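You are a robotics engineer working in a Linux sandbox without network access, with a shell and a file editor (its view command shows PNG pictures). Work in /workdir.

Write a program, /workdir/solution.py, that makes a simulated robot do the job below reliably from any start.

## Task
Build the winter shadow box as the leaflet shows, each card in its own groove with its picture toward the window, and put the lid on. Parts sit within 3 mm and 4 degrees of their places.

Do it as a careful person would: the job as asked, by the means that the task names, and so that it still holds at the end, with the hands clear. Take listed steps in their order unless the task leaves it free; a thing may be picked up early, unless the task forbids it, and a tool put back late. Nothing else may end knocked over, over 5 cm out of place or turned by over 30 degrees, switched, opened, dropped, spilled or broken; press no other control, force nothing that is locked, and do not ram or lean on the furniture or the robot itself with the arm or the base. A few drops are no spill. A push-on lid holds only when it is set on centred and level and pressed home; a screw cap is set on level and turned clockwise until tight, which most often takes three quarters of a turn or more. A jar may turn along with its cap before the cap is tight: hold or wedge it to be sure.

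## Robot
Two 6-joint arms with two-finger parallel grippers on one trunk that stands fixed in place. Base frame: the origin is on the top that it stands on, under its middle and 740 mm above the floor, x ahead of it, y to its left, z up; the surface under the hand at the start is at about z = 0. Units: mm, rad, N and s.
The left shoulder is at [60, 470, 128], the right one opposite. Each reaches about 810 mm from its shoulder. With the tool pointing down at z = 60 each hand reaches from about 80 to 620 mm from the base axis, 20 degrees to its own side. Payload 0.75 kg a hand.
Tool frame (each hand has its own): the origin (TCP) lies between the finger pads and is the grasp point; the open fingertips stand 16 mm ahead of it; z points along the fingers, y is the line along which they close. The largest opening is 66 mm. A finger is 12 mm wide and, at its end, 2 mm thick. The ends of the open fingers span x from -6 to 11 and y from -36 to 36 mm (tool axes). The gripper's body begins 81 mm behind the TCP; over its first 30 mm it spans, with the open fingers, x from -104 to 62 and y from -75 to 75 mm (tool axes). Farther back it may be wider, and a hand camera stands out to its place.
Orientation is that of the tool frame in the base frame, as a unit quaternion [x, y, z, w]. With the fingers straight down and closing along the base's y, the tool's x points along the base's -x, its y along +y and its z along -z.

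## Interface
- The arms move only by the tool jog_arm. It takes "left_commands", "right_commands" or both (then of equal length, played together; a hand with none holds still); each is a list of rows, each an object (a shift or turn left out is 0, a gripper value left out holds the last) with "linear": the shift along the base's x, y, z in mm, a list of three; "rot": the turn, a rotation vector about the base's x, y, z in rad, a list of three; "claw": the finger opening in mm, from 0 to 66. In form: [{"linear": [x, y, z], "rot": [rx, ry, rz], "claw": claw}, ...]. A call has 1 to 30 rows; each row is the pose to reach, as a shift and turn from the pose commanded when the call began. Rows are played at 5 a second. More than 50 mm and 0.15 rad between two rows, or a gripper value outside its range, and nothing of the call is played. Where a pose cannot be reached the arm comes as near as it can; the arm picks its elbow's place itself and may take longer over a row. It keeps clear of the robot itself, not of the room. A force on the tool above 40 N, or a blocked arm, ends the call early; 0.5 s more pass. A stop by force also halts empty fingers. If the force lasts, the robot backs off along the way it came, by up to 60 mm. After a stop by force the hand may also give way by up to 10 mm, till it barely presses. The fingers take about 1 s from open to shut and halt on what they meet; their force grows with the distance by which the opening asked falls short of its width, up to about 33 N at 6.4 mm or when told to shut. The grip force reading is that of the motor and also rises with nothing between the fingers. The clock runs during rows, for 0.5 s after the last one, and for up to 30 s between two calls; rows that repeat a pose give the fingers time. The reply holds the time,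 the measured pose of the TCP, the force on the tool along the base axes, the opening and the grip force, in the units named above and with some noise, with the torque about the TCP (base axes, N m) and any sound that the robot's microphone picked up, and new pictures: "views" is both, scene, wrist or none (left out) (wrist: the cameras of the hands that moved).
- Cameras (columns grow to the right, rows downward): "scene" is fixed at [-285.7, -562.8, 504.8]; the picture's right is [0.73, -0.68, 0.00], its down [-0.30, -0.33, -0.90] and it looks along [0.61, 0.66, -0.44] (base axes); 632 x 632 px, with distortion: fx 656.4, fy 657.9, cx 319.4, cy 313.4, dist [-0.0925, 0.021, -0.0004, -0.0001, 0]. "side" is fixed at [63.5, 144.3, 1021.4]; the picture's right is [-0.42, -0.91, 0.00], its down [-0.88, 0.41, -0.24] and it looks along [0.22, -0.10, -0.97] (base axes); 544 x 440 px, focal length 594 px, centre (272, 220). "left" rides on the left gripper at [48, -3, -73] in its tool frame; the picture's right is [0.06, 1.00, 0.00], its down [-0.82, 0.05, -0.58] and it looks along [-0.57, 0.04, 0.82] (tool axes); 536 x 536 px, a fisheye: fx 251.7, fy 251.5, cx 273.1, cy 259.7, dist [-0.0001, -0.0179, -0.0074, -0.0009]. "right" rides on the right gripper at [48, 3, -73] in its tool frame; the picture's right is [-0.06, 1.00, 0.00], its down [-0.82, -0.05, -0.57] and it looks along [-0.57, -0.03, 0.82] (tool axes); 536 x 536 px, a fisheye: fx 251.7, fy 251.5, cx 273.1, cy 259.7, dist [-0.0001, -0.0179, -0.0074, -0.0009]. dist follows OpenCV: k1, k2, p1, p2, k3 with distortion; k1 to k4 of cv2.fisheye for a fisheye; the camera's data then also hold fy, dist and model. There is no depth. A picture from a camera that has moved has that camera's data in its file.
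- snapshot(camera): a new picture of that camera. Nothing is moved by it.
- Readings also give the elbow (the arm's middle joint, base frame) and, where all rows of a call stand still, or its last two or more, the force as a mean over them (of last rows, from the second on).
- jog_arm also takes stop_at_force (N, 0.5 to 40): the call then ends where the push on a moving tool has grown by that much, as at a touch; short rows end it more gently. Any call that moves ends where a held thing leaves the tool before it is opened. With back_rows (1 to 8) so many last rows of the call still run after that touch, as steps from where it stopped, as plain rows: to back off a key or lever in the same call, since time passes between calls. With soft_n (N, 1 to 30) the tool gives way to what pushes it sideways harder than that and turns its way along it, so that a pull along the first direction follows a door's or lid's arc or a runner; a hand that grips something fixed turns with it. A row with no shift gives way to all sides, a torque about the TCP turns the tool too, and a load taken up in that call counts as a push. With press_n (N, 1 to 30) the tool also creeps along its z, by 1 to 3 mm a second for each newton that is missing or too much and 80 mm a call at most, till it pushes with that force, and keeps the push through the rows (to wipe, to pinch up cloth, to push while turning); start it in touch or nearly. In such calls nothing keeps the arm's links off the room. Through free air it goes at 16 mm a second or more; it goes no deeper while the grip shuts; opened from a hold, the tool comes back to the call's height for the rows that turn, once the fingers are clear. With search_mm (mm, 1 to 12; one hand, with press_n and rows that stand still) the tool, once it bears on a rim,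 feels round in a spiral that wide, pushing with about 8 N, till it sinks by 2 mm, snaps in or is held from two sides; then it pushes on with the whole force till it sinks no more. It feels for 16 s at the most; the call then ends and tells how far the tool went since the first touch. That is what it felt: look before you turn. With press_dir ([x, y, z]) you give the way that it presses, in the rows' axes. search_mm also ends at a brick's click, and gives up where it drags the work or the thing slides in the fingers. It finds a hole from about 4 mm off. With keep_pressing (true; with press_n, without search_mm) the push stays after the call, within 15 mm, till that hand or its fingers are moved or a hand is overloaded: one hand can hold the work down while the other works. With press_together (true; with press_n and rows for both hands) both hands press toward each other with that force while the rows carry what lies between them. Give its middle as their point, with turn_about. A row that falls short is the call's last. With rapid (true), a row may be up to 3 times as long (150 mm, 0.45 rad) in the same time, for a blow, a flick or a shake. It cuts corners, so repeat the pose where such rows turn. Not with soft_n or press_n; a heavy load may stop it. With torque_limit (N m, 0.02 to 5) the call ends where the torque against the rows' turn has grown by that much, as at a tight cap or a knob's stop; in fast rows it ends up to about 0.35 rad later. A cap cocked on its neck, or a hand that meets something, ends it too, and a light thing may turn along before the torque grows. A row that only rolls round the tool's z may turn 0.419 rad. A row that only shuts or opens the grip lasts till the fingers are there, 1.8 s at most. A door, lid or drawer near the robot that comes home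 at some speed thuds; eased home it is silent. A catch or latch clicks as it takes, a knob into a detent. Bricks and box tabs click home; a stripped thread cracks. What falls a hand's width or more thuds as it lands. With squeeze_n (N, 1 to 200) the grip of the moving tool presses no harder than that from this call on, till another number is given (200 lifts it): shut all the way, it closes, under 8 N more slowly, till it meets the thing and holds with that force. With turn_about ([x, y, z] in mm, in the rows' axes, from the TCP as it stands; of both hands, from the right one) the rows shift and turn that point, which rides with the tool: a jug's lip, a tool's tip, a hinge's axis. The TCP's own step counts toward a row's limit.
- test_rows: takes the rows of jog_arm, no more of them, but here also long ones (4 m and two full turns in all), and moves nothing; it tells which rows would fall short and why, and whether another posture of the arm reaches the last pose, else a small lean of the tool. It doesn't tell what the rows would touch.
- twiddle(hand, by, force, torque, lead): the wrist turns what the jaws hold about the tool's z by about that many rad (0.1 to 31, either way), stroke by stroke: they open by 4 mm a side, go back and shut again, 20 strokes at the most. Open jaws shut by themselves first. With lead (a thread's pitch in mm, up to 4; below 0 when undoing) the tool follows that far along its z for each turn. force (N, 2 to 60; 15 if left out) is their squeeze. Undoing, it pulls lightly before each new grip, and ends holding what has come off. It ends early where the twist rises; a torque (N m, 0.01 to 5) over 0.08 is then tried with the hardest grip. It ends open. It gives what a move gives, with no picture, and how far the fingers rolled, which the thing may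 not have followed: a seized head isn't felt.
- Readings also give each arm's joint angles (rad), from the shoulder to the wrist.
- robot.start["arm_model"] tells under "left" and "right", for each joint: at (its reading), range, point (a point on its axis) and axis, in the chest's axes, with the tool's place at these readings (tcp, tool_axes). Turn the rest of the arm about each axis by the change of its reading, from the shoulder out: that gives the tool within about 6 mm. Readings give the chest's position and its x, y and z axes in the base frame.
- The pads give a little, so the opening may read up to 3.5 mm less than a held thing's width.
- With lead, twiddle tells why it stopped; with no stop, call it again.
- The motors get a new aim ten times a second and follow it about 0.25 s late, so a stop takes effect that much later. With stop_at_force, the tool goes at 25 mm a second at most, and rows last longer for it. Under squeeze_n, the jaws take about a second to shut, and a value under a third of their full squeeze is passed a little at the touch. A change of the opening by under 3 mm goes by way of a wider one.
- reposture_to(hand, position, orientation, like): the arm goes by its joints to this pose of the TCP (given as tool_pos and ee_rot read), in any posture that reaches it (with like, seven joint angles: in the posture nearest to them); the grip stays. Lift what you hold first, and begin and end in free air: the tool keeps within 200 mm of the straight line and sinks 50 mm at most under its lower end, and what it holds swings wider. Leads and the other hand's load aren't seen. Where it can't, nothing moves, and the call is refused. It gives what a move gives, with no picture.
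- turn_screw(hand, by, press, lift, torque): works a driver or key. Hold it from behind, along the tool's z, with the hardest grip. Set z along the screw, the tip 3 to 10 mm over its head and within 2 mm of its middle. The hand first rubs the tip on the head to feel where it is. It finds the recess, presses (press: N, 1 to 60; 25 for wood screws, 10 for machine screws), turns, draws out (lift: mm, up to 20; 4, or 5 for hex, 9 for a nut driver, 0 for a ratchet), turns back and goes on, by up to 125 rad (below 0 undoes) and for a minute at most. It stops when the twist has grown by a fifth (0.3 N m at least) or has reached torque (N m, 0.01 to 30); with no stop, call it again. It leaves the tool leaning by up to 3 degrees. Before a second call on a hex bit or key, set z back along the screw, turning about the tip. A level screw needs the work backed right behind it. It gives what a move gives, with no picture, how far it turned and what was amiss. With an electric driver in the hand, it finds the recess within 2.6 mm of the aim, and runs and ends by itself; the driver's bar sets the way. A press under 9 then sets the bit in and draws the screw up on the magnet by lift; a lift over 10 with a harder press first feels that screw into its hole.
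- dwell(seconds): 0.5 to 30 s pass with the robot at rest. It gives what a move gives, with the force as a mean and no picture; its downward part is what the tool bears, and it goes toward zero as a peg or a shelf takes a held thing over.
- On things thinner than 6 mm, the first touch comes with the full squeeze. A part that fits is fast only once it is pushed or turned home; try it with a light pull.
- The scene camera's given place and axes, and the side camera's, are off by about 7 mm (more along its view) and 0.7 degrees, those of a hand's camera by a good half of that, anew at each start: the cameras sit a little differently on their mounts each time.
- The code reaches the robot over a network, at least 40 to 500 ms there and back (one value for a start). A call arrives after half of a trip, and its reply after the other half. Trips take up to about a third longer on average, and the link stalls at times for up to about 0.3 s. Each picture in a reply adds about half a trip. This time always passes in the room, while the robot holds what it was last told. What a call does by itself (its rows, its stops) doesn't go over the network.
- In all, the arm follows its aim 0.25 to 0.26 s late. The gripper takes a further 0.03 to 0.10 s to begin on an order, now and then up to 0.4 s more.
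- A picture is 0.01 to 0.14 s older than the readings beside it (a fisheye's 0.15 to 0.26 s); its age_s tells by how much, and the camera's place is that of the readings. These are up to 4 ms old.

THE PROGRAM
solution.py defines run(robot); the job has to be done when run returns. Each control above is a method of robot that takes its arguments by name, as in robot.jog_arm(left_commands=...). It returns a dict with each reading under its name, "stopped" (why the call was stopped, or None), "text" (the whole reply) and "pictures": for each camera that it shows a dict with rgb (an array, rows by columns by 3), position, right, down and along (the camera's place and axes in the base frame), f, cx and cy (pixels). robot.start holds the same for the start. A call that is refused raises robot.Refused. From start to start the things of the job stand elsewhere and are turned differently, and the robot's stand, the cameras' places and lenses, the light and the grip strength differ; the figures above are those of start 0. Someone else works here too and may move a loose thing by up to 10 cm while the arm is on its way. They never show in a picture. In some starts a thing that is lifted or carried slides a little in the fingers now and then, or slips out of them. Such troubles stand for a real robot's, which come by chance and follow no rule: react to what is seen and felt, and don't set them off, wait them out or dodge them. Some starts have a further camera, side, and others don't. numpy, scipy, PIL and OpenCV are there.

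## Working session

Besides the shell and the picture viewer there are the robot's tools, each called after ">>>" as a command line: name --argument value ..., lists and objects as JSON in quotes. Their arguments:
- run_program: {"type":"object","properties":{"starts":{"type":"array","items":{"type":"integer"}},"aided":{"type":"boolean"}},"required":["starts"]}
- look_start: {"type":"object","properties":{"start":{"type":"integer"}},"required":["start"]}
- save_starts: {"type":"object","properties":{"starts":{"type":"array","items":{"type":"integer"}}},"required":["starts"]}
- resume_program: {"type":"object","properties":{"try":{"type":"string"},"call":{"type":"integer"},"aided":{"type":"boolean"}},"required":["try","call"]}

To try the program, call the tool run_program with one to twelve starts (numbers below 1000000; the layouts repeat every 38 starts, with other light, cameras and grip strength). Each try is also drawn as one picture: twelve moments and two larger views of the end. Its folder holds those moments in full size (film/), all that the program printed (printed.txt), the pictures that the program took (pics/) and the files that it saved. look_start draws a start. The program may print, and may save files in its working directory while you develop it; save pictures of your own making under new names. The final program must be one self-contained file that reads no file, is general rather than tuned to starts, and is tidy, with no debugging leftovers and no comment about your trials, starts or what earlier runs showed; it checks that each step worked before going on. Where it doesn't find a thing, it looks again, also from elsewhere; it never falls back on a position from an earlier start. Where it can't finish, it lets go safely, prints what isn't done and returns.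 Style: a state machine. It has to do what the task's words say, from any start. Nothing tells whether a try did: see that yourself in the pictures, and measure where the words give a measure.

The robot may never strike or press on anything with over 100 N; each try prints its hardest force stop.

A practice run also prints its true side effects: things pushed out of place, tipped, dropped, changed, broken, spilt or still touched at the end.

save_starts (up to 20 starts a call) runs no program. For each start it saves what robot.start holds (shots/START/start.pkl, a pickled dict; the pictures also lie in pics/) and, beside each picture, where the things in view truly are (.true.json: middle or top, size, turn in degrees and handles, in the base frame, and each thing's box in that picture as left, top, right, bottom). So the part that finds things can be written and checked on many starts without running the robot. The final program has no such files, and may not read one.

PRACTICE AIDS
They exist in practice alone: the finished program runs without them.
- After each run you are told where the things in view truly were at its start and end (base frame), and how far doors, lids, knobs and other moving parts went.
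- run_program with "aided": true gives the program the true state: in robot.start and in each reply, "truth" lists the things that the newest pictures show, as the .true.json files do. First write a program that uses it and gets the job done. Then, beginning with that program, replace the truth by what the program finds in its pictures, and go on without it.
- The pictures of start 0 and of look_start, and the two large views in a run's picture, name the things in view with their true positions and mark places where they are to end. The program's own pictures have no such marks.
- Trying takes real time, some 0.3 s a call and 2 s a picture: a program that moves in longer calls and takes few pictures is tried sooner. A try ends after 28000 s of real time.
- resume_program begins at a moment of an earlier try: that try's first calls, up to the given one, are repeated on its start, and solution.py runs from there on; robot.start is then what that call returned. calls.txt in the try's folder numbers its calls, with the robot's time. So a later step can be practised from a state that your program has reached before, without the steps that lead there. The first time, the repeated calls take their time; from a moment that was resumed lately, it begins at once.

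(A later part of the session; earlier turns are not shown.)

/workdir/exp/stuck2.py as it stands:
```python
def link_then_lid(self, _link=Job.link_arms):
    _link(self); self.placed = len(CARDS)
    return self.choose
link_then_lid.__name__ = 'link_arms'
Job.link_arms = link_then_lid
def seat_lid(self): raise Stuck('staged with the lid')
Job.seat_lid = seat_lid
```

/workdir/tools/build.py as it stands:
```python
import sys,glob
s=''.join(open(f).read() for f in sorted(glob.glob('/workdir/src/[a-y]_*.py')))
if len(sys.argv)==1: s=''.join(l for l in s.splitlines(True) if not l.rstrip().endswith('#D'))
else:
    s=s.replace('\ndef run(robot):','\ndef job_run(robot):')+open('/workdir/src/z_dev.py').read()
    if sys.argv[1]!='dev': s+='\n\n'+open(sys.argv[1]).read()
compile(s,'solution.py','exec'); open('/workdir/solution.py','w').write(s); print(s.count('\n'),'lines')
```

```bash
cd /workdir && python3 tools/build.py && cat solution.py | sed -n 1,700p
```

```text
2103 lines
"""Builds the winter shadow box: eight cards into their grooves from the back wall forward, then the lid.

The hand cameras find the case, the card racks and the lid by fitting their edges. One Kalman filter
holds these poses together with the errors of the arms' readings, so each picture also corrects the arms.
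The job itself is the state machine Job at the end of the file.
"""

from collections import namedtuple
from contextlib import suppress
from itertools import product

import cv2
import numpy as np
from scipy.optimize import linear_sum_assignment
from scipy.spatial.transform import Rotation
from scipy.special import ndtr

X, Y, Z = np.eye(3)
DEG = np.pi / 180


# ------------------------------------------------------------------ poses (4 x 4, mm)

def pose(p=(0, 0, 0), R=None):
    T = np.eye(4)
    T[:3, 3] = p
    if R is not None:
        T[:3, :3] = R
    return T


def turn(rotvec):
    return pose(R=cv2.Rodrigues(np.array(rotvec, float))[0])


def inv(T):
    return pose(-T[:3, :3].T @ T[:3, 3], T[:3, :3].T)


def apply(T, points):
    return np.asarray(points, float) @ T[:3, :3].T + T[:3, 3]


def from_six(v):
    """Pose from a shift and a rotation vector."""
    return pose(v[:3]) @ turn(v[3:6])


def to_six(T):
    return np.r_[T[:3, 3], Rotation.from_matrix(T[:3, :3]).as_rotvec()]


def gap(T, goal):
    """Shift and turn, along the base axes, that take T to goal."""
    return np.r_[goal[:3, 3] - T[:3, 3], Rotation.from_matrix(goal[:3, :3] @ T[:3, :3].T).as_rotvec()]


def shifted(T, six):
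    return pose(T[:3, 3] + six[:3], (turn(six[3:]) @ T)[:3, :3])


def between(T, goal, part):
    return shifted(T, part * gap(T, goal))


def raised(T, height):
    return pose(height * Z) @ T


def about(point, rotvec):
    """A turn about a point."""
    return pose(point) @ turn(rotvec) @ pose(-np.asarray(point, float))


def adjoint(T):
    """Takes a small shift and turn in T's own axes to the axes that T is given in."""
    A = np.kron(np.eye(2), T[:3, :3])
    A[:3, 3:] = np.cross(T[:3, 3], T[:3, :3].T).T
    return A


def standing(x, y, yaw, z=0.0):
    return pose((x, y, z)) @ turn(yaw * Z)


def yaw_of(T):
    return np.arctan2(T[1, 0], T[0, 0])


def nearest_rotation(M):
    u, _, vt = np.linalg.svd(np.asarray(M, float))
    return u @ vt


def unit(v):
    return v / (np.linalg.norm(v, axis=-1, keepdims=True) + 1e-12)


def grid(*ticks):
    """All combinations of the ticks, one to a row."""
    return np.array(np.meshgrid(*ticks, indexing="ij")).reshape(len(ticks), -1).T


# ------------------------------------------------------------------ pictures and edge fitting

class Picture:
    """A hand camera's picture with its lens, and a mask of the part that shows the room."""

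    def __init__(self, data):
        self.rgb = np.asarray(data["rgb"])
        self.focal = np.array([data["f"], data.get("fy", data["f"])], float)
        self.centre = np.array([data["cx"], data["cy"]], float)
        self.dist = np.asarray(data["dist"], float)
        axes = np.array([data["right"], data["down"], data["along"]], float).T
        self.read_pose = pose(data["position"], nearest_rotation(axes))
        self.log = np.log(cv2.GaussianBlur(self.rgb.astype(np.float32), (0, 0), 0.7) + 25)
        rows, cols = np.indices(self.rgb.shape[:2])
        height, width = rows.shape
        self.free = np.hypot(rows - height / 2, cols - width / 2) < 0.5 * min(rows.shape) - 12
        self.free &= np.hypot(rows - self.centre[1], cols - self.centre[0]) < 0.5 * min(rows.shape) - 8

    def leave_out(self, outlines):
        """Takes polygons, given in the camera's frame, out of the free part of the picture."""
        covered = np.zeros(self.free.shape, np.uint8)
        for corners in outlines:
            ends = np.roll(corners, -1, axis=0)
            dense = np.linspace(corners, ends, 30, axis=1).reshape(-1, 3)
            cv2.fillPoly(covered, [np.round(self.project(dense)).astype(np.int32)], 1)
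        self.free &= cv2.dilate(covered, np.ones((9, 9), np.uint8)) == 0

    def project(self, points):
        """Pixels of points given in the camera's frame."""
        radius = np.hypot(points[..., 0], points[..., 1]) + 1e-9
        angle = np.minimum(np.arctan2(radius, points[..., 2]), 1.35)
        k, a2 = self.dist, angle * angle
        scale = angle * (1 + a2 * (k[0] + a2 * (k[1] + a2 * (k[2] + a2 * k[3])))) / radius
        return points[..., :2] * scale[..., None] * self.focal + self.centre

    def inside(self, mask, uv):
        col = np.clip(np.round(uv[..., 0]).astype(int), 0, mask.shape[1] - 1)
        row = np.clip(np.round(uv[..., 1]).astype(int), 0, mask.shape[0] - 1)
        return mask[row, col]

    @staticmethod
    def sample(image, uv):
        uv = uv.astype(np.float32)
        return cv2.remap(image, uv[..., 0], uv[..., 1], cv2.INTER_LINEAR, borderMode=cv2.BORDER_REPLICATE)

    def slopes(self, uv, normal, reach, step=0.5):
        """Change of log colour per pixel along each normal, within reach of uv."""
        offsets = np.arange(-reach - step, reach + 1.5 * step, step)
        line = uv[:, None] + offsets[None, :, None] * normal[:, None]
        along = normal[:, None, ::-1] * [0.8, -0.8]
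        ahead, behind = line + 0.6 * normal[:, None], line - 0.6 * normal[:, None]
        change = sum(self.sample(self.log, ahead + s * along) - self.sample(self.log, behind + s * along)
                     for s in (-1, 1))
        return offsets, change / 2.4


Edge = namedtuple("Edge", "a b bright tag mode facing", defaults=(None, "", None, None))
Fit = namedtuple("Fit", "pose modes score support information")


class Shape:
    """Straight edges of a thing, the boxes that may hide them, and ways in which it may deform.

    An edge's `bright` points to its brighter side where that is known. Its `mode` maps
    points to their shifts per unit of each deformation. With `facing` it shows only from that side.
    """

    def __init__(self, edges, boxes=(), mode_spread=(), spacing=3.0):
        self.edges, self.mode_spread = edges, np.array(mode_spread, float)
        self.boxes = np.array(boxes, float).reshape(-1, 2, 3)
        points, along, bright, tags, modes, index = [], [], [], [], [], []
        for i, edge in enumerate(edges):
            a, span = np.array(edge.a, float), np.subtract(edge.b, edge.a)
            count = max(1, int(round(np.linalg.norm(span) / spacing)))
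            run = a + np.outer((np.arange(count) + 0.5) / count, span)
            points.append(run)
            along += [span / count] * count
            bright += [np.zeros(3) if edge.bright is None else edge.bright] * count
            tags += [edge.tag] * count
            index += [i] * count
            modes.append(edge.mode(run) if edge.mode else np.zeros((count, len(self.mode_spread), 3)))
        self.points, self.modes = np.concatenate(points), np.concatenate(modes)
        self.along, self.bright = np.array(along, float), np.array(bright, float)
        self.tags, self.index = np.array(tags), np.array(index)
        self.facing = np.array([np.zeros(3) if e.facing is None else e.facing for e in edges])[self.index]

    def bent(self, modes):
        return self.points + np.einsum("nkj,k->nj", self.modes, modes)

    def strokes(self, T, modes):
        """The two ends of each edge."""
        points = apply(T, self.bent(modes))
        return [points[self.index == i][[0, -1]] for i in range(len(self.edges))]


def hidden(points, eye, boxes, skin=0.2):
    """Which points lie behind one of the axis-parallel boxes, seen from eye."""
    if not len(boxes):
        return np.zeros(len(points), bool)
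    ray = eye - points
    ray = np.where(np.abs(ray) < 1e-9, 1e-9, ray)[:, None]
    near, far = (boxes[None, :, 0] + skin - points[:, None]) / ray, (boxes[None, :, 1] - skin - points[:, None]) / ray
    enter, leave = np.minimum(near, far).max(2), np.maximum(near, far).min(2)
    return ((enter < leave) & (leave > 0) & (enter < 1)).any(1)


Sight = namedtuple("Sight", "index uv normal sign weight")


def sight(pic, shape, T, modes, blockers=()):
    """Where the visible edge points of a shape at pose T (camera frame) fall in the picture."""
    points = shape.bent(modes)
    seen = apply(T, points)
    uv = pic.project(seen)
    ok = pic.inside(pic.free, uv)
    ok &= (unit(inv(T)[:3, 3] - points) * shape.facing).sum(1) > -0.06
    ok[ok] = ~hidden(shape.points[ok], inv(T)[:3, 3], shape.boxes)
    for frame, boxes in blockers:
        ok[ok] = ~hidden(apply(inv(frame), seen[ok]), inv(frame)[:3, 3], boxes)
    index = np.nonzero(ok)[0]
    seen, uv = seen[index], uv[index]
    tangent = (pic.project(seen + 0.1 * shape.along[index] @ T[:3, :3].T) - uv) * 10
    normal = unit(tangent)[:, ::-1] * [1, -1]
    sign = ((pic.project(seen + 0.1 * shape.bright[index] @ T[:3, :3].T) - uv) * normal).sum(1) * 10
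    sign = np.where(np.abs(sign) > 0.15, np.sign(sign), 0)
    return Sight(index, uv, normal, sign, np.minimum(np.linalg.norm(tangent, axis=1) / 3, 1.5))


def edge_strength(pic, view, reach):
    offsets, slope = pic.slopes(view.uv, view.normal, reach)
    strength = np.sqrt((slope ** 2).mean(2) + 2 * slope.var(2))
    wrong_way = view.sign[:, None] * slope.mean(2) < 0
    return offsets, np.where(wrong_way, 0, strength)


def edge_peaks(pic, view, reach):
    """Sub-pixel offsets and trust (0 to 1) of all edges that cross each point's normal."""
    offsets, strength = edge_strength(pic, view, reach)
    left, mid, right = strength[:, :-2], strength[:, 1:-1], strength[:, 2:]
    peak = (mid > left) & (mid >= right) & (mid > 0.012)
    fine = np.clip(0.25 * (left - right) / np.minimum(left - 2 * mid + right, -1e-9), -0.25, 0.25)
    return offsets[1:-1] + fine, np.where(peak, mid ** 2 / (mid ** 2 + 0.035 ** 2), 0)


def image_jacobian(pic, shape, T, modes, view):
    """Pixels along the normals per shift and turn of the shape (own axes) and per deformation."""
    points = shape.bent(modes)[view.index]
    seen = apply(T, points)
    per_mm = np.stack([((pic.project(seen + 0.01 * T[:3, k]) - view.uv) * view.normal).sum(1) * 100
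                       for k in range(3)], 1)
    return np.hstack([per_mm, np.cross(points, per_mm), np.einsum("nkj,nj->nk", shape.modes[view.index], per_mm)])


def assess(pic, shape, T, modes, blockers=()):
    """For each tag, how much of its edges is met in the picture and how much is in view."""
    view = sight(pic, shape, T, modes, blockers)
    if not len(view.index):
        return {}
    found, trust = edge_peaks(pic, view, 1.5)
    match = (trust * np.exp(-0.5 * (found / 0.7) ** 2)).max(1) * view.weight
    tags = shape.tags[view.index]
    return {tag: np.array([match[tags == tag].sum(), view.weight[tags == tag].sum()]) for tag in set(tags)}


def evidence(support):
    return sum(met - 0.45 * shown for met, shown in support.values())


def fit_shape(pic, shape, start, modes, prior, reaches=(3, 2, 1.5), blockers=()):
    """Moves a shape from its start pose (camera frame) onto the picture's edges.

    prior is (pose, 6 x 6 information in that pose's own axes). The fit's information is
    what the edges alone tell about the pose.
    """
    T, count = start, len(shape.mode_spread)
    pull = np.zeros((6 + count, 6 + count))
    pull[:6, :6], pull[6:, 6:] = prior[1], np.diag(shape.mode_spread ** -2.0)
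    for reach in reaches:
        view = sight(pic, shape, T, modes, blockers)
        if len(view.index) < 8:
            return Fit(T, modes, 0.0, {}, np.zeros((6, 6)))
        found, trust = edge_peaks(pic, view, reach)
        J = image_jacobian(pic, shape, T, modes, view)
        away, step = np.r_[to_six(inv(prior[0]) @ T), modes], np.zeros(6 + count)
        for width in reach * np.array([0.7, 0.55, 0.45, 0.35, 0.3, 0.3]):
            liking = trust * np.exp(-0.5 * ((found - (J @ step)[:, None]) / width) ** 2)
            best = liking.argmax(1)[:, None]
            target = np.take_along_axis(found, best, 1)[:, 0]
            weight = np.take_along_axis(liking, best, 1)[:, 0] * view.weight / (0.5 + width) ** 2
            total = J.T @ (J * weight[:, None]) + pull
            step = np.linalg.solve(total, J.T @ (weight * target) - pull @ away)
        T, modes = T @ from_six(step), modes + step[6:]
    support = assess(pic, shape, T, modes, blockers)
    met, shown = sum(support.values(), np.zeros(2))
    return Fit(T, modes, met / (shown + 10), support, np.linalg.inv(np.linalg.inv(total)[:6, :6]) - prior[1])


def likely_poses(pic, shape, start, modes, covariance, blockers=(), keep=3):
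    """Starts for a fit: poses and deformations near start under which many edges are met."""
    view = sight(pic, shape, start, modes, blockers)
    if len(view.index) < 8:
        return []
    J = image_jacobian(pic, shape, start, modes, view)
    root = np.zeros((J.shape[1],) * 2)
    root[:6, :6], root[6:, 6:] = np.linalg.cholesky(covariance), np.diag(shape.mode_spread)
    wander = np.linalg.norm(J @ root, axis=1)
    reach = int(np.clip(2.5 * np.percentile(wander, 80), 4, 24))
    found, trust = edge_peaks(pic, view, reach)
    trust = (trust * view.weight[:, None]).astype(np.float32)
    dice, rows = np.random.default_rng(0), np.arange(len(J))
    tries = dice.normal(size=(1500, len(root)))
    for blur in (2.5, 1.8, 1.3, 1.0, 0.8):
        bell = np.exp(-0.5 * (np.arange(-14, 15) * 0.5 / blur) ** 2)
        table = np.max([np.roll(trust, k - 14, 1) * b for k, b in enumerate(bell) if b > 0.05], 0)
        table = np.pad(table, ((0, 0), (1, 1)))
        moves = (tries @ (J @ root).T).astype(np.float32)
        columns = np.clip(2 * (moves + reach) + 1.5, 0, table.shape[1] - 1).astype(int)
        worth = table[rows, columns].sum(1) / view.weight.sum() - 0.002 * (tries ** 2).sum(1)
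        leaders = []
        for i in np.argsort(-worth)[:300]:
            if len(leaders) < 4 * keep and all(np.abs(moves[i] - moves[j]).mean() > 1.0 for j in leaders):
                leaders.append(i)
        narrow = np.linalg.inv((J @ root).T @ (J @ root) / (len(J) * (0.5 * blur) ** 2) + 4 * np.eye(len(root)))
        jitter = dice.normal(size=(len(leaders), 80, len(root))) @ np.linalg.cholesky(narrow).T
        jitter[:, 0] = 0
        best, tries = tries[leaders], (tries[leaders][:, None] + jitter).reshape(-1, len(root))
    return [(start @ from_six(step), modes + step[6:]) for step in best[:keep] @ root.T]


def nearby_fits(pic, shape, start, modes, information, blockers=()):
    """Several fits within what information leaves open round start."""
    starts = [(start, modes)] + likely_poses(pic, shape, start, modes, np.linalg.inv(information), blockers)
    return [fit_shape(pic, shape, T, bend, (start, information), blockers=blockers) for T, bend in starts]


def best_fit(*search):
    return max(nearby_fits(*search), key=lambda fit: fit.score)


def spread(mm, degrees, about=(0, 0, 0)):
    """Information of a pose that is known to so many mm and degrees about a point of its own."""
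    lever = np.eye(6)
< truncated lines 347-384 >
...e - rim + high[1], rim + high[0]:size - rim + high[0]]
                             - sums[rim + low[1]:size - rim + low[1], rim + low[0]:size - rim + low[0]])
            length += (high - low).max()
        for _ in range(3):
            row, col = np.unravel_index(total.argmax(), total.shape)
            place = standing(*centre[:2], yaw) @ pose((ticks[rim + col], ticks[rim + row], 0))
            found.append((total[row, col] / length, place))
            total[max(row - 4, 0):row + 5, max(col - 4, 0):col + 5] = 0
    chosen = []
    for score, place in sorted(found, key=lambda item: -item[0]):
        if len(chosen) < keep and all(np.linalg.norm(gap(place, other) / [6, 6, 6, 1, 1, 7 * DEG]) > 1
                                      for _, other in chosen):
            chosen.append((score, place))
    return chosen


# ------------------------------------------------------------------ the things of the job
# Case, racks and cards: x along the cards, -y the way the pictures and the window face, z up.

CARD_HALF, CARD_HEIGHT = 65.0, 105.0
CARD_BOX = ((-CARD_HALF, -1, 0), (CARD_HALF, 1, CARD_HEIGHT))
RIM, FLOOR = 134.0, 22.5
WALL_IN, WALL_OUT = (65.5, 44.0), (71.5, 50.0)
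GROOVES = 38.5 - 11.0 * np.arange(8)
RACK, SLOTS, SLOT_FLOOR, PIVOT = (73.0, 76.0, 20.0), (-60.0, -20.0, 20.0, 60.0), 8.0, 14.0
LID, KNOB, PLUG = (74.0, 53.0, 12.3), (12.8, 34.0), 6.0
LID_BOX = ((-LID[0], -LID[1], 0), LID)
FINGER = np.array([(-27.8, 7.28, -55), (-2.1, 0.04, 16), (7.44, 0.04, 16), (7.44, 2.37, 16), (13.15, 14.26, -12)])


def ring(half_x, half_y, z, tag, bright=0):
    """Edges of a level rectangle; bright is 1 where the outside is brighter, -1 the inside."""
    edges = []
    for s in (-1, 1):
        edges.append(Edge((s * half_x, -half_y, z), (s * half_x, half_y, z), bright * s * X if bright else None, tag))
        edges.append(Edge((-half_x, s * half_y, z), (half_x, s * half_y, z), bright * s * Y if bright else None, tag))
    return edges


def case_shape(filled=0):
    """The case with cards in its first so many grooves."""
    (xi, yi), (xo, yo) = WALL_IN, WALL_OUT
    edges = ring(xo + 0.1, yo + 0.1, RIM, "rim") + ring(xi - 0.1, yi - 0.1, RIM, "rim", 1)
    edges += ring(74, 53, 0, "foot")
    edges += [Edge((-60, -y, z), (60, -y, z), None, "window") for y, z in ((yi, 125), (yo, 125), (53, 21))]
    boxes = [((-xo, yi, 0), (xo, yo, RIM)), ((-xo, -yo, 125), (xo, -yi, RIM)), ((-74, -53, 0), (74, 53, 21))]
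    for s in (-1, 1):
        boxes.append(((min(s * xi, s * xo), -yo, 0), (max(s * xi, s * xo), yo, RIM)))
        edges += [Edge((s * xo, t * yo, 26), (s * xo, t * yo, 130), None, "corner") for t in (-1, 1)]
        for y in GROOVES[filled:]:
            edges += [Edge((s * 60.5, y + t * 1.5, 40), (s * 60.5, y + t * 1.5, 121), t * Y, "rib") for t in (-1, 1)]
    if filled:
        boxes.append(((-xi, GROOVES[filled - 1] - 1, FLOOR), (xi, yi, FLOOR + CARD_HEIGHT)))
    return Shape(edges, boxes)


def rack_shape(stocked):
    """A rack with cards in the slots that are stocked; the lean of each card is a deformation."""
    (xr, yr, top), edges = RACK, []
    boxes = [((-xr, -yr, 0), (xr, yr, top))]
    for k, y in enumerate(SLOTS):
        def lean(points, k=k):
            shifts = np.zeros((len(points), len(SLOTS), 3))
            shifts[:, k, 1] = (points[:, 2] - PIVOT) / (SLOT_FLOOR + CARD_HEIGHT - PIVOT)
            return shifts

        high = SLOT_FLOOR + CARD_HEIGHT
        for s in (-1, 1):
            if stocked[k]:
                facing = Y if s < 0 else None
                edges.append(Edge((-CARD_HALF, y + s, high), (CARD_HALF, y + s, high), None, f"top{k}", lean, facing))
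                edges += [Edge((t * CARD_HALF, y + s, top + 3), (t * CARD_HALF, y + s, high), None, "side", lean,
                               None if s > 0 else unit(Y - 0.2 * t * X)) for t in (-1, 1)]
            else:
                edges.append(Edge((-CARD_HALF, y + 1.3 * s, top), (CARD_HALF, y + 1.3 * s, top), s * Y, f"slot{k}"))
        if stocked[k]:
            boxes.append(((-CARD_HALF, y - 1, SLOT_FLOOR), (CARD_HALF, y + 1, high)))
    edges += ring(xr, yr, top, "block") + ring(xr, yr, 0, "foot")
    return Shape(edges, boxes, [3.0] * len(SLOTS))


def card_shape():
    x, top = CARD_HALF, CARD_HEIGHT
    edges = []
    for s in (-1, 1):
        edges += [Edge((-x, s, z), (x, s, z), None, "long") for z in (0, top)]
        edges += [Edge((t * x, s, 0), (t * x, s, top), None, "short") for t in (-1, 1)]
    return Shape(edges, [CARD_BOX])


def lid_shape():
    """The knob's top and the plate's outline: of each side the upper or the lower edge, whichever lies outermost."""
    (xl, yl, top), (radius, high) = LID, KNOB
    rim = [(radius * np.cos(a), radius * np.sin(a), high) for a in np.linspace(0, 2 * np.pi, 25)]
    edges = [Edge(a, b, None, "knob") for a, b in zip(rim, rim[1:])]
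    for z, tag, way in ((top, "plate", -1), (PLUG, "under", 1)):
        edges += [edge._replace(bright=None, facing=way * edge.bright) for edge in ring(xl, yl, z, tag, 1)]
    boxes = [((-xl, -yl, PLUG), LID), ((-0.8 * radius, -0.8 * radius, top), (0.8 * radius, 0.8 * radius, high))]
    return Shape(edges, boxes, spacing=2.5)


def finger_corners(width, side):
    """Tool frame: a finger's root, the two ends of its tip, and a point on its back."""
    return FINGER * [1, side, 1] + [0, side * width / 2, 0]


def finger_shape(width):
    edges = []
    for side in (-1, 1):
        root, tip, nose, nail, back = finger_corners(width, side)
        edges += [Edge(root, tip, -side * Y, "inner"), Edge(tip, nose, -side * Y, "tip"),
                  Edge(nail, back, side * Y, "back")]
    return Shape(edges, spacing=1.2)


def gripper_outlines(width):
    """Polygons in the tool frame that cover the gripper as its camera sees it."""
    outlines = [np.array([(-50, -300, -70), (-50, 300, -70), (-50, 300, -100), (-50, -300, -100)], float)]
    for side in (-1, 1):
        rest = np.array([(12, 29, -22), (16, 24, -28), (16, 300, -28), (-19, 300, -75), (-19, 1, -75)])
        outlines.append(np.vstack([finger_corners(width, side), rest * [1, side, 1] + [0, side * width / 2, 0]]))
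    return outlines


# ------------------------------------------------------------------ kinematics

JOINTS = [0, 1, 3, 4, 5, 6]
SHOULDER = np.eye(6)[1]
WRIST = 200.0


class Chain:
    """The joints of one arm, from the model that the robot gives."""

    def __init__(self, model, chest):
        self.zero = np.array(model["at"])[JOINTS]
        self.points = apply(chest, np.array(model["point"])[JOINTS])
        self.axes = unit(np.array(model["axis"])[JOINTS] @ chest[:3, :3].T)
        self.limits = np.array(model["range"])[JOINTS]
        self.tool = chest @ pose(model["tcp"], nearest_rotation(np.array(model["tool_axes"]).T))
        self.shoulder = self.points[1]
        self.wrist = apply(self.tool, (0, 0, -WRIST))
        self.span = np.linalg.norm(np.diff([self.shoulder, self.points[2], self.wrist], axis=0), axis=1).sum()

    def links(self, q):
        frames = [np.eye(4)]
        for point, axis, angle in zip(self.points, self.axes, q - self.zero):
            step = turn(axis * angle)
            step[:3, 3] = point - step[:3, :3] @ point
            frames.append(frames[-1] @ step)
        return np.array(frames)

    def forward(self, q):
        return self.links(q)[6] @ self.tool

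    def jacobian(self, q):
        """The tool's pose, and its shift and turn along the base axes per turn of each joint."""
        frames = self.links(q)
        T = frames[6] @ self.tool
        axes = np.einsum("nij,nj->ni", frames[:6, :3, :3], self.axes)
        points = np.einsum("nij,nj->ni", frames[:6, :3, :3], self.points) + frames[:6, :3, 3]
        return T, np.vstack([np.cross(axes, T[:3, 3] - points).T, axes.T])

    def inverse(self, goal, seed=None):
        """Joints that reach goal, near seed or else in the usual posture; None if there are none."""
        wrist = apply(goal, (0, 0, -WRIST)) - self.shoulder
        if np.linalg.norm(wrist) > self.span - 2:
            return None
        q = self.usual(goal, wrist) if seed is None else np.array(seed, float)
        for _ in range(25):
            T, J = self.jacobian(q)
            step = np.linalg.solve(J, gap(T, goal))
            q += step / max(1, np.abs(step).max() / 0.4)
            if np.abs(step).max() < 1e-5:
                if seed is None:
                    q[[3, 5]] = (q[[3, 5]] + np.pi) % (2 * np.pi) - np.pi
                return q
        return None

    def usual(self, goal, wrist):
        home = self.wrist - self.shoulder
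        q = self.zero.copy()
        q[0] += np.arctan2(home[0] * wrist[1] - home[1] * wrist[0], home[:2] @ wrist[:2]) * self.axes[0, 2]
        T = self.forward(q)
        q[5] += np.arctan2(goal[:3, 0] @ T[:3, 1], goal[:3, 0] @ T[:3, 0]) * (self.axes[5] @ self.tool[:3, 2])
        return q

    def burden(self, q):
        """The moment of the arm's weight about each joint; about 1 at the shoulder at middle reach."""
        frames = self.links(q)
        axes = np.einsum("nij,nj->ni", frames[:6, :3, :3], self.axes)
        knots = [self.shoulder, *apply(frames[3], [self.points[2], self.wrist]), (frames[6] @ self.tool)[:3, 3]]
        moments = axes @ np.cross(np.diff(knots, axis=0), -Z).T / 300
        moments[2:, 0] = moments[3:, 1] = 0
        return moments @ (1, 0.62, 0.35)

    def bend(self, q):
        """How far the elbow is from stretched (rad); near that, small moves come out wrong."""
        return 2 * np.arccos(min(np.linalg.norm(apply(self.links(q)[3], self.wrist) - self.shoulder) / self.span, 1))

    def room(self, q):
        """How far the joints are from their ends, a stretched elbow and a straight wrist (rad)."""
        return min((q - self.limits[:, 0]).min(), (self.limits[:, 1] - q).min(), self.bend(q) - 0.15, q[4] - 0.2)


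# ------------------------------------------------------------------ what is known about the room

class Thing:
    """A thing on the table. size is half its length, half its width and its height.

    floors are the heights at which it may stand.
    """

    def __init__(self, name, shape, size, outlines):
        self.name, self.shape, self.size, self.outlines = name, shape, size, outlines
        self.modes = np.zeros(len(shape.mode_spread))
        self.pose = self.last = None
        self.floors = (0,)

    def lost(self):
        """Marks the thing as one to be found again."""
        self.last, self.pose = self.pose, None
        return Trouble(f"the {self.name} is not where it was")

    def levels(self):
        """Sets of level edges by which the thing can be picked out from above."""
        sets = [[e for e in self.shape.edges if e.tag.startswith(tag)] for tag in self.outlines]
        return [edges for edges in sets if len(edges) >= 4]


def variances(mm, degrees):
    return np.diag(np.r_[np.broadcast_to(mm, 3), np.broadcast_to(degrees, 3) * DEG] ** 2)


class Belief:
    """One Kalman filter over the things' poses and the errors in the arms' readings.

    An arm's error has three parts: offsets of its joints, a fixed error of its hand, and
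    a sway that changes as it moves.
    """

    SWAY = variances(0.6, 0.18)
    ON_TABLE = variances((60, 60, 1.2), (0.6, 0.6, 25))
    FIT_FLOOR = variances(0.15, 0.06)

    def __init__(self):
        self.slots, self.errors = {}, {}
        self.covariance = np.zeros((0, 0))

    def enter(self, key, covariance):
        """Adds six unknowns, or forgets what was known about them."""
        if key not in self.slots:
            self.slots[key] = slice(len(self.covariance), len(self.covariance) + 6)
            self.covariance = np.pad(self.covariance, (0, 6))
        slot = self.slots[key]
        self.covariance[slot], self.covariance[:, slot] = 0, 0
        self.covariance[slot, slot] = covariance

    def enter_arm(self, side):
        offsets = np.diag(np.array([0.025, 0.02, 0.025, 0.045, 0.045, 0.045]) ** 2)
        for part, covariance in (("joints", offsets), ("hand", variances(1.5, 0.4)), ("sway", self.SWAY)):
            self.enter((side, part), covariance)
            self.errors[side, part] = np.zeros(6)

    def remember(self):
        poses = {key: key.pose for key in self.slots if key not in self.errors}
        return self.covariance.copy(), {key: value.copy() for key, value in self.errors.items()}, poses

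    def recall(self, memory, doubted):
        """Goes back to what was known before a wrong find."""
        covariance, self.errors, poses = memory
        self.covariance = np.pad(covariance, (0, len(self.covariance) - len(covariance)))
        for thing, T in poses.items():
            thing.pose = T
        doubted.pose = None

    def loosen(self, thing, mm, degrees):
        """Allows for the thing having slid on the table."""
        slot = self.slots[thing]
        self.covariance[slot, slot] += variances((mm, mm, 0.05 * mm), (0.1 * degrees, 0.1 * degrees, degrees))

    def turn_round(self, thing):
        """Swaps the front and the back of a thing that looks nearly alike from both."""
        signs = np.ones(len(self.covariance))
        signs[self.slots[thing]] = (-1, -1, 1, -1, -1, 1)
        self.covariance *= np.outer(signs, signs)
        thing.pose, thing.modes = thing.pose @ turn(np.pi * Z), -thing.modes[::-1]

    def arm_moved(self, side, travel):
        kept, slot = np.exp(-travel / 0.6), self.slots[side, "sway"]
        self.errors[side, "sway"] *= kept
        self.covariance[slot] *= kept
        self.covariance[:, slot] *= kept
        self.covariance[slot, slot] += (1 - kept ** 2) * self.SWAY

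    def offsets(self, side):
        """The joints' offsets, and the hand's pose on the model's tool."""
        return self.errors[side, "joints"], from_six(self.errors[side, "hand"] + self.errors[side, "sway"])

    def sensitivity(self, arm, T):
        """How a pose T, seen from the arm's camera, shifts and turns with each of the arm's errors."""
        H = np.zeros((6, len(self.covariance)))
        tool, J = arm.chain.jacobian(arm.q + self.errors[arm.side, "joints"])
        lever = -adjoint(inv(T) @ arm.tool())
        H[:, self.slots[arm.side, "joints"]] = lever @ np.kron(np.eye(2), tool[:3, :3].T) @ J
        H[:, self.slots[arm.side, "hand"]] = H[:, self.slots[arm.side, "sway"]] = lever
        return H

    def expect(self, arm, thing):
        """The thing's pose in the arm's camera frame, its sensitivity and its covariance."""
        H = self.sensitivity(arm, thing.pose)
        H[:, self.slots[thing]] = np.eye(6)
        return inv(arm.camera()) @ thing.pose, H, H @ self.covariance @ H.T + self.FIT_FLOOR

    def surprise(self, arm, thing, fit, slid=0.0):
        """The squared distance of a fit from what is expected, in standard deviations, if the thing may have slid."""
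        T, _, S = self.expect(arm, thing)
        miss, S = to_six(inv(T) @ fit.pose), S + variances((slid, slid, 0.01 * slid), (0, 0, 0.4 * slid))
```

```bash
cd /workdir && python3 tools/build.py exp/stuck2.py
```

```text
2205 lines
```

>>> run_program --starts '[62]' --aided true

```text
start 62: the program ran to its end; ended at 190 s after 77 calls; force stops 0; side effects: none; picture: runs/027_start62/film.png
truly, at the start (base frame, mm): shadow box case middle [87.0, 138.0, 65.0], turned 173.0 degrees; foil card middle [380.0, 173.0, 61.0], turned -60.0 degrees; sky card middle [352.0, -73.0, 61.0], turned -72.0 degrees; mountain card middle [276.0, 113.0, 61.0], turned -60.0 degrees; forest card middle [428.0, -48.0, 61.0], turned -72.0 degrees; village card middle [346.0, 153.0, 61.0], turned -60.0 degrees; snowman card middle [314.0, -85.0, 61.0], turned -72.0 degrees; tree card middle [390.0, -61.0, 61.0], turned -72.0 degrees; arch card middle [311.0, 133.0, 61.0], turned -60.0 degrees; shadow box lid middle [370.0, -250.0, 17.0], turned 2.0 degrees; slotted rack middle [370.0, -67.0, 10.0], turned -72.0 degrees; slotted rack middle [330.0, 144.0, 10.0], turned -60.0 degrees; leaflet middle [576.0, 95.0, 131.0], turned -90.0 degrees; lock bar middle [337.0, -374.0, 10.0], turned -90.0 degrees; letter u block middle [222.0, -381.0, 12.0], turned -93.0 degrees; letter e block middle [376.0, -442.0, 12.0], turned -87.0 degrees
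truly, at the end (base frame, mm): shadow box case middle [87.0, 138.0, 65.0], turned 173.0 degrees; foil card middle [380.0, 173.0, 61.0], turned -60.0 degrees; sky card middle [352.0, -73.0, 61.0], turned -72.0 degrees; mountain card middle [276.0, 113.0, 61.0], turned -60.0 degrees; forest card middle [428.0, -48.0, 61.0], turned -72.0 degrees; village card middle [346.0, 153.0, 61.0], turned -60.0 degrees; snowman card middle [314.0, -85.0, 61.0], turned -72.0 degrees; tree card middle [390.0, -61.0, 61.0], turned -72.0 degrees; arch card middle [311.0, 133.0, 61.0], turned -60.0 degrees; shadow box lid middle [317.0, -241.0, 17.0], turned 5.0 degrees; letter i block middle [220.0, -504.0, 12.0], turned -90.0 degrees; letter e block middle [302.0, -500.0, 12.0], turned -92.0 degrees; letter r block middle [222.0, -443.0, 12.0], turned -97.0 degrees; spacing block middle [297.0, -443.0, 9.0], turned -95.0 degrees; letter u block middle [222.0, -381.0, 12.0], turned -93.0 degrees; letter h block middle [377.0, -501.0, 12.0], turned -91.0 degrees
Not done: the lid | push 0 insp 0 back 0 HO 0 setbacks ['the lid is not where it was', 'staged with the lid']
```

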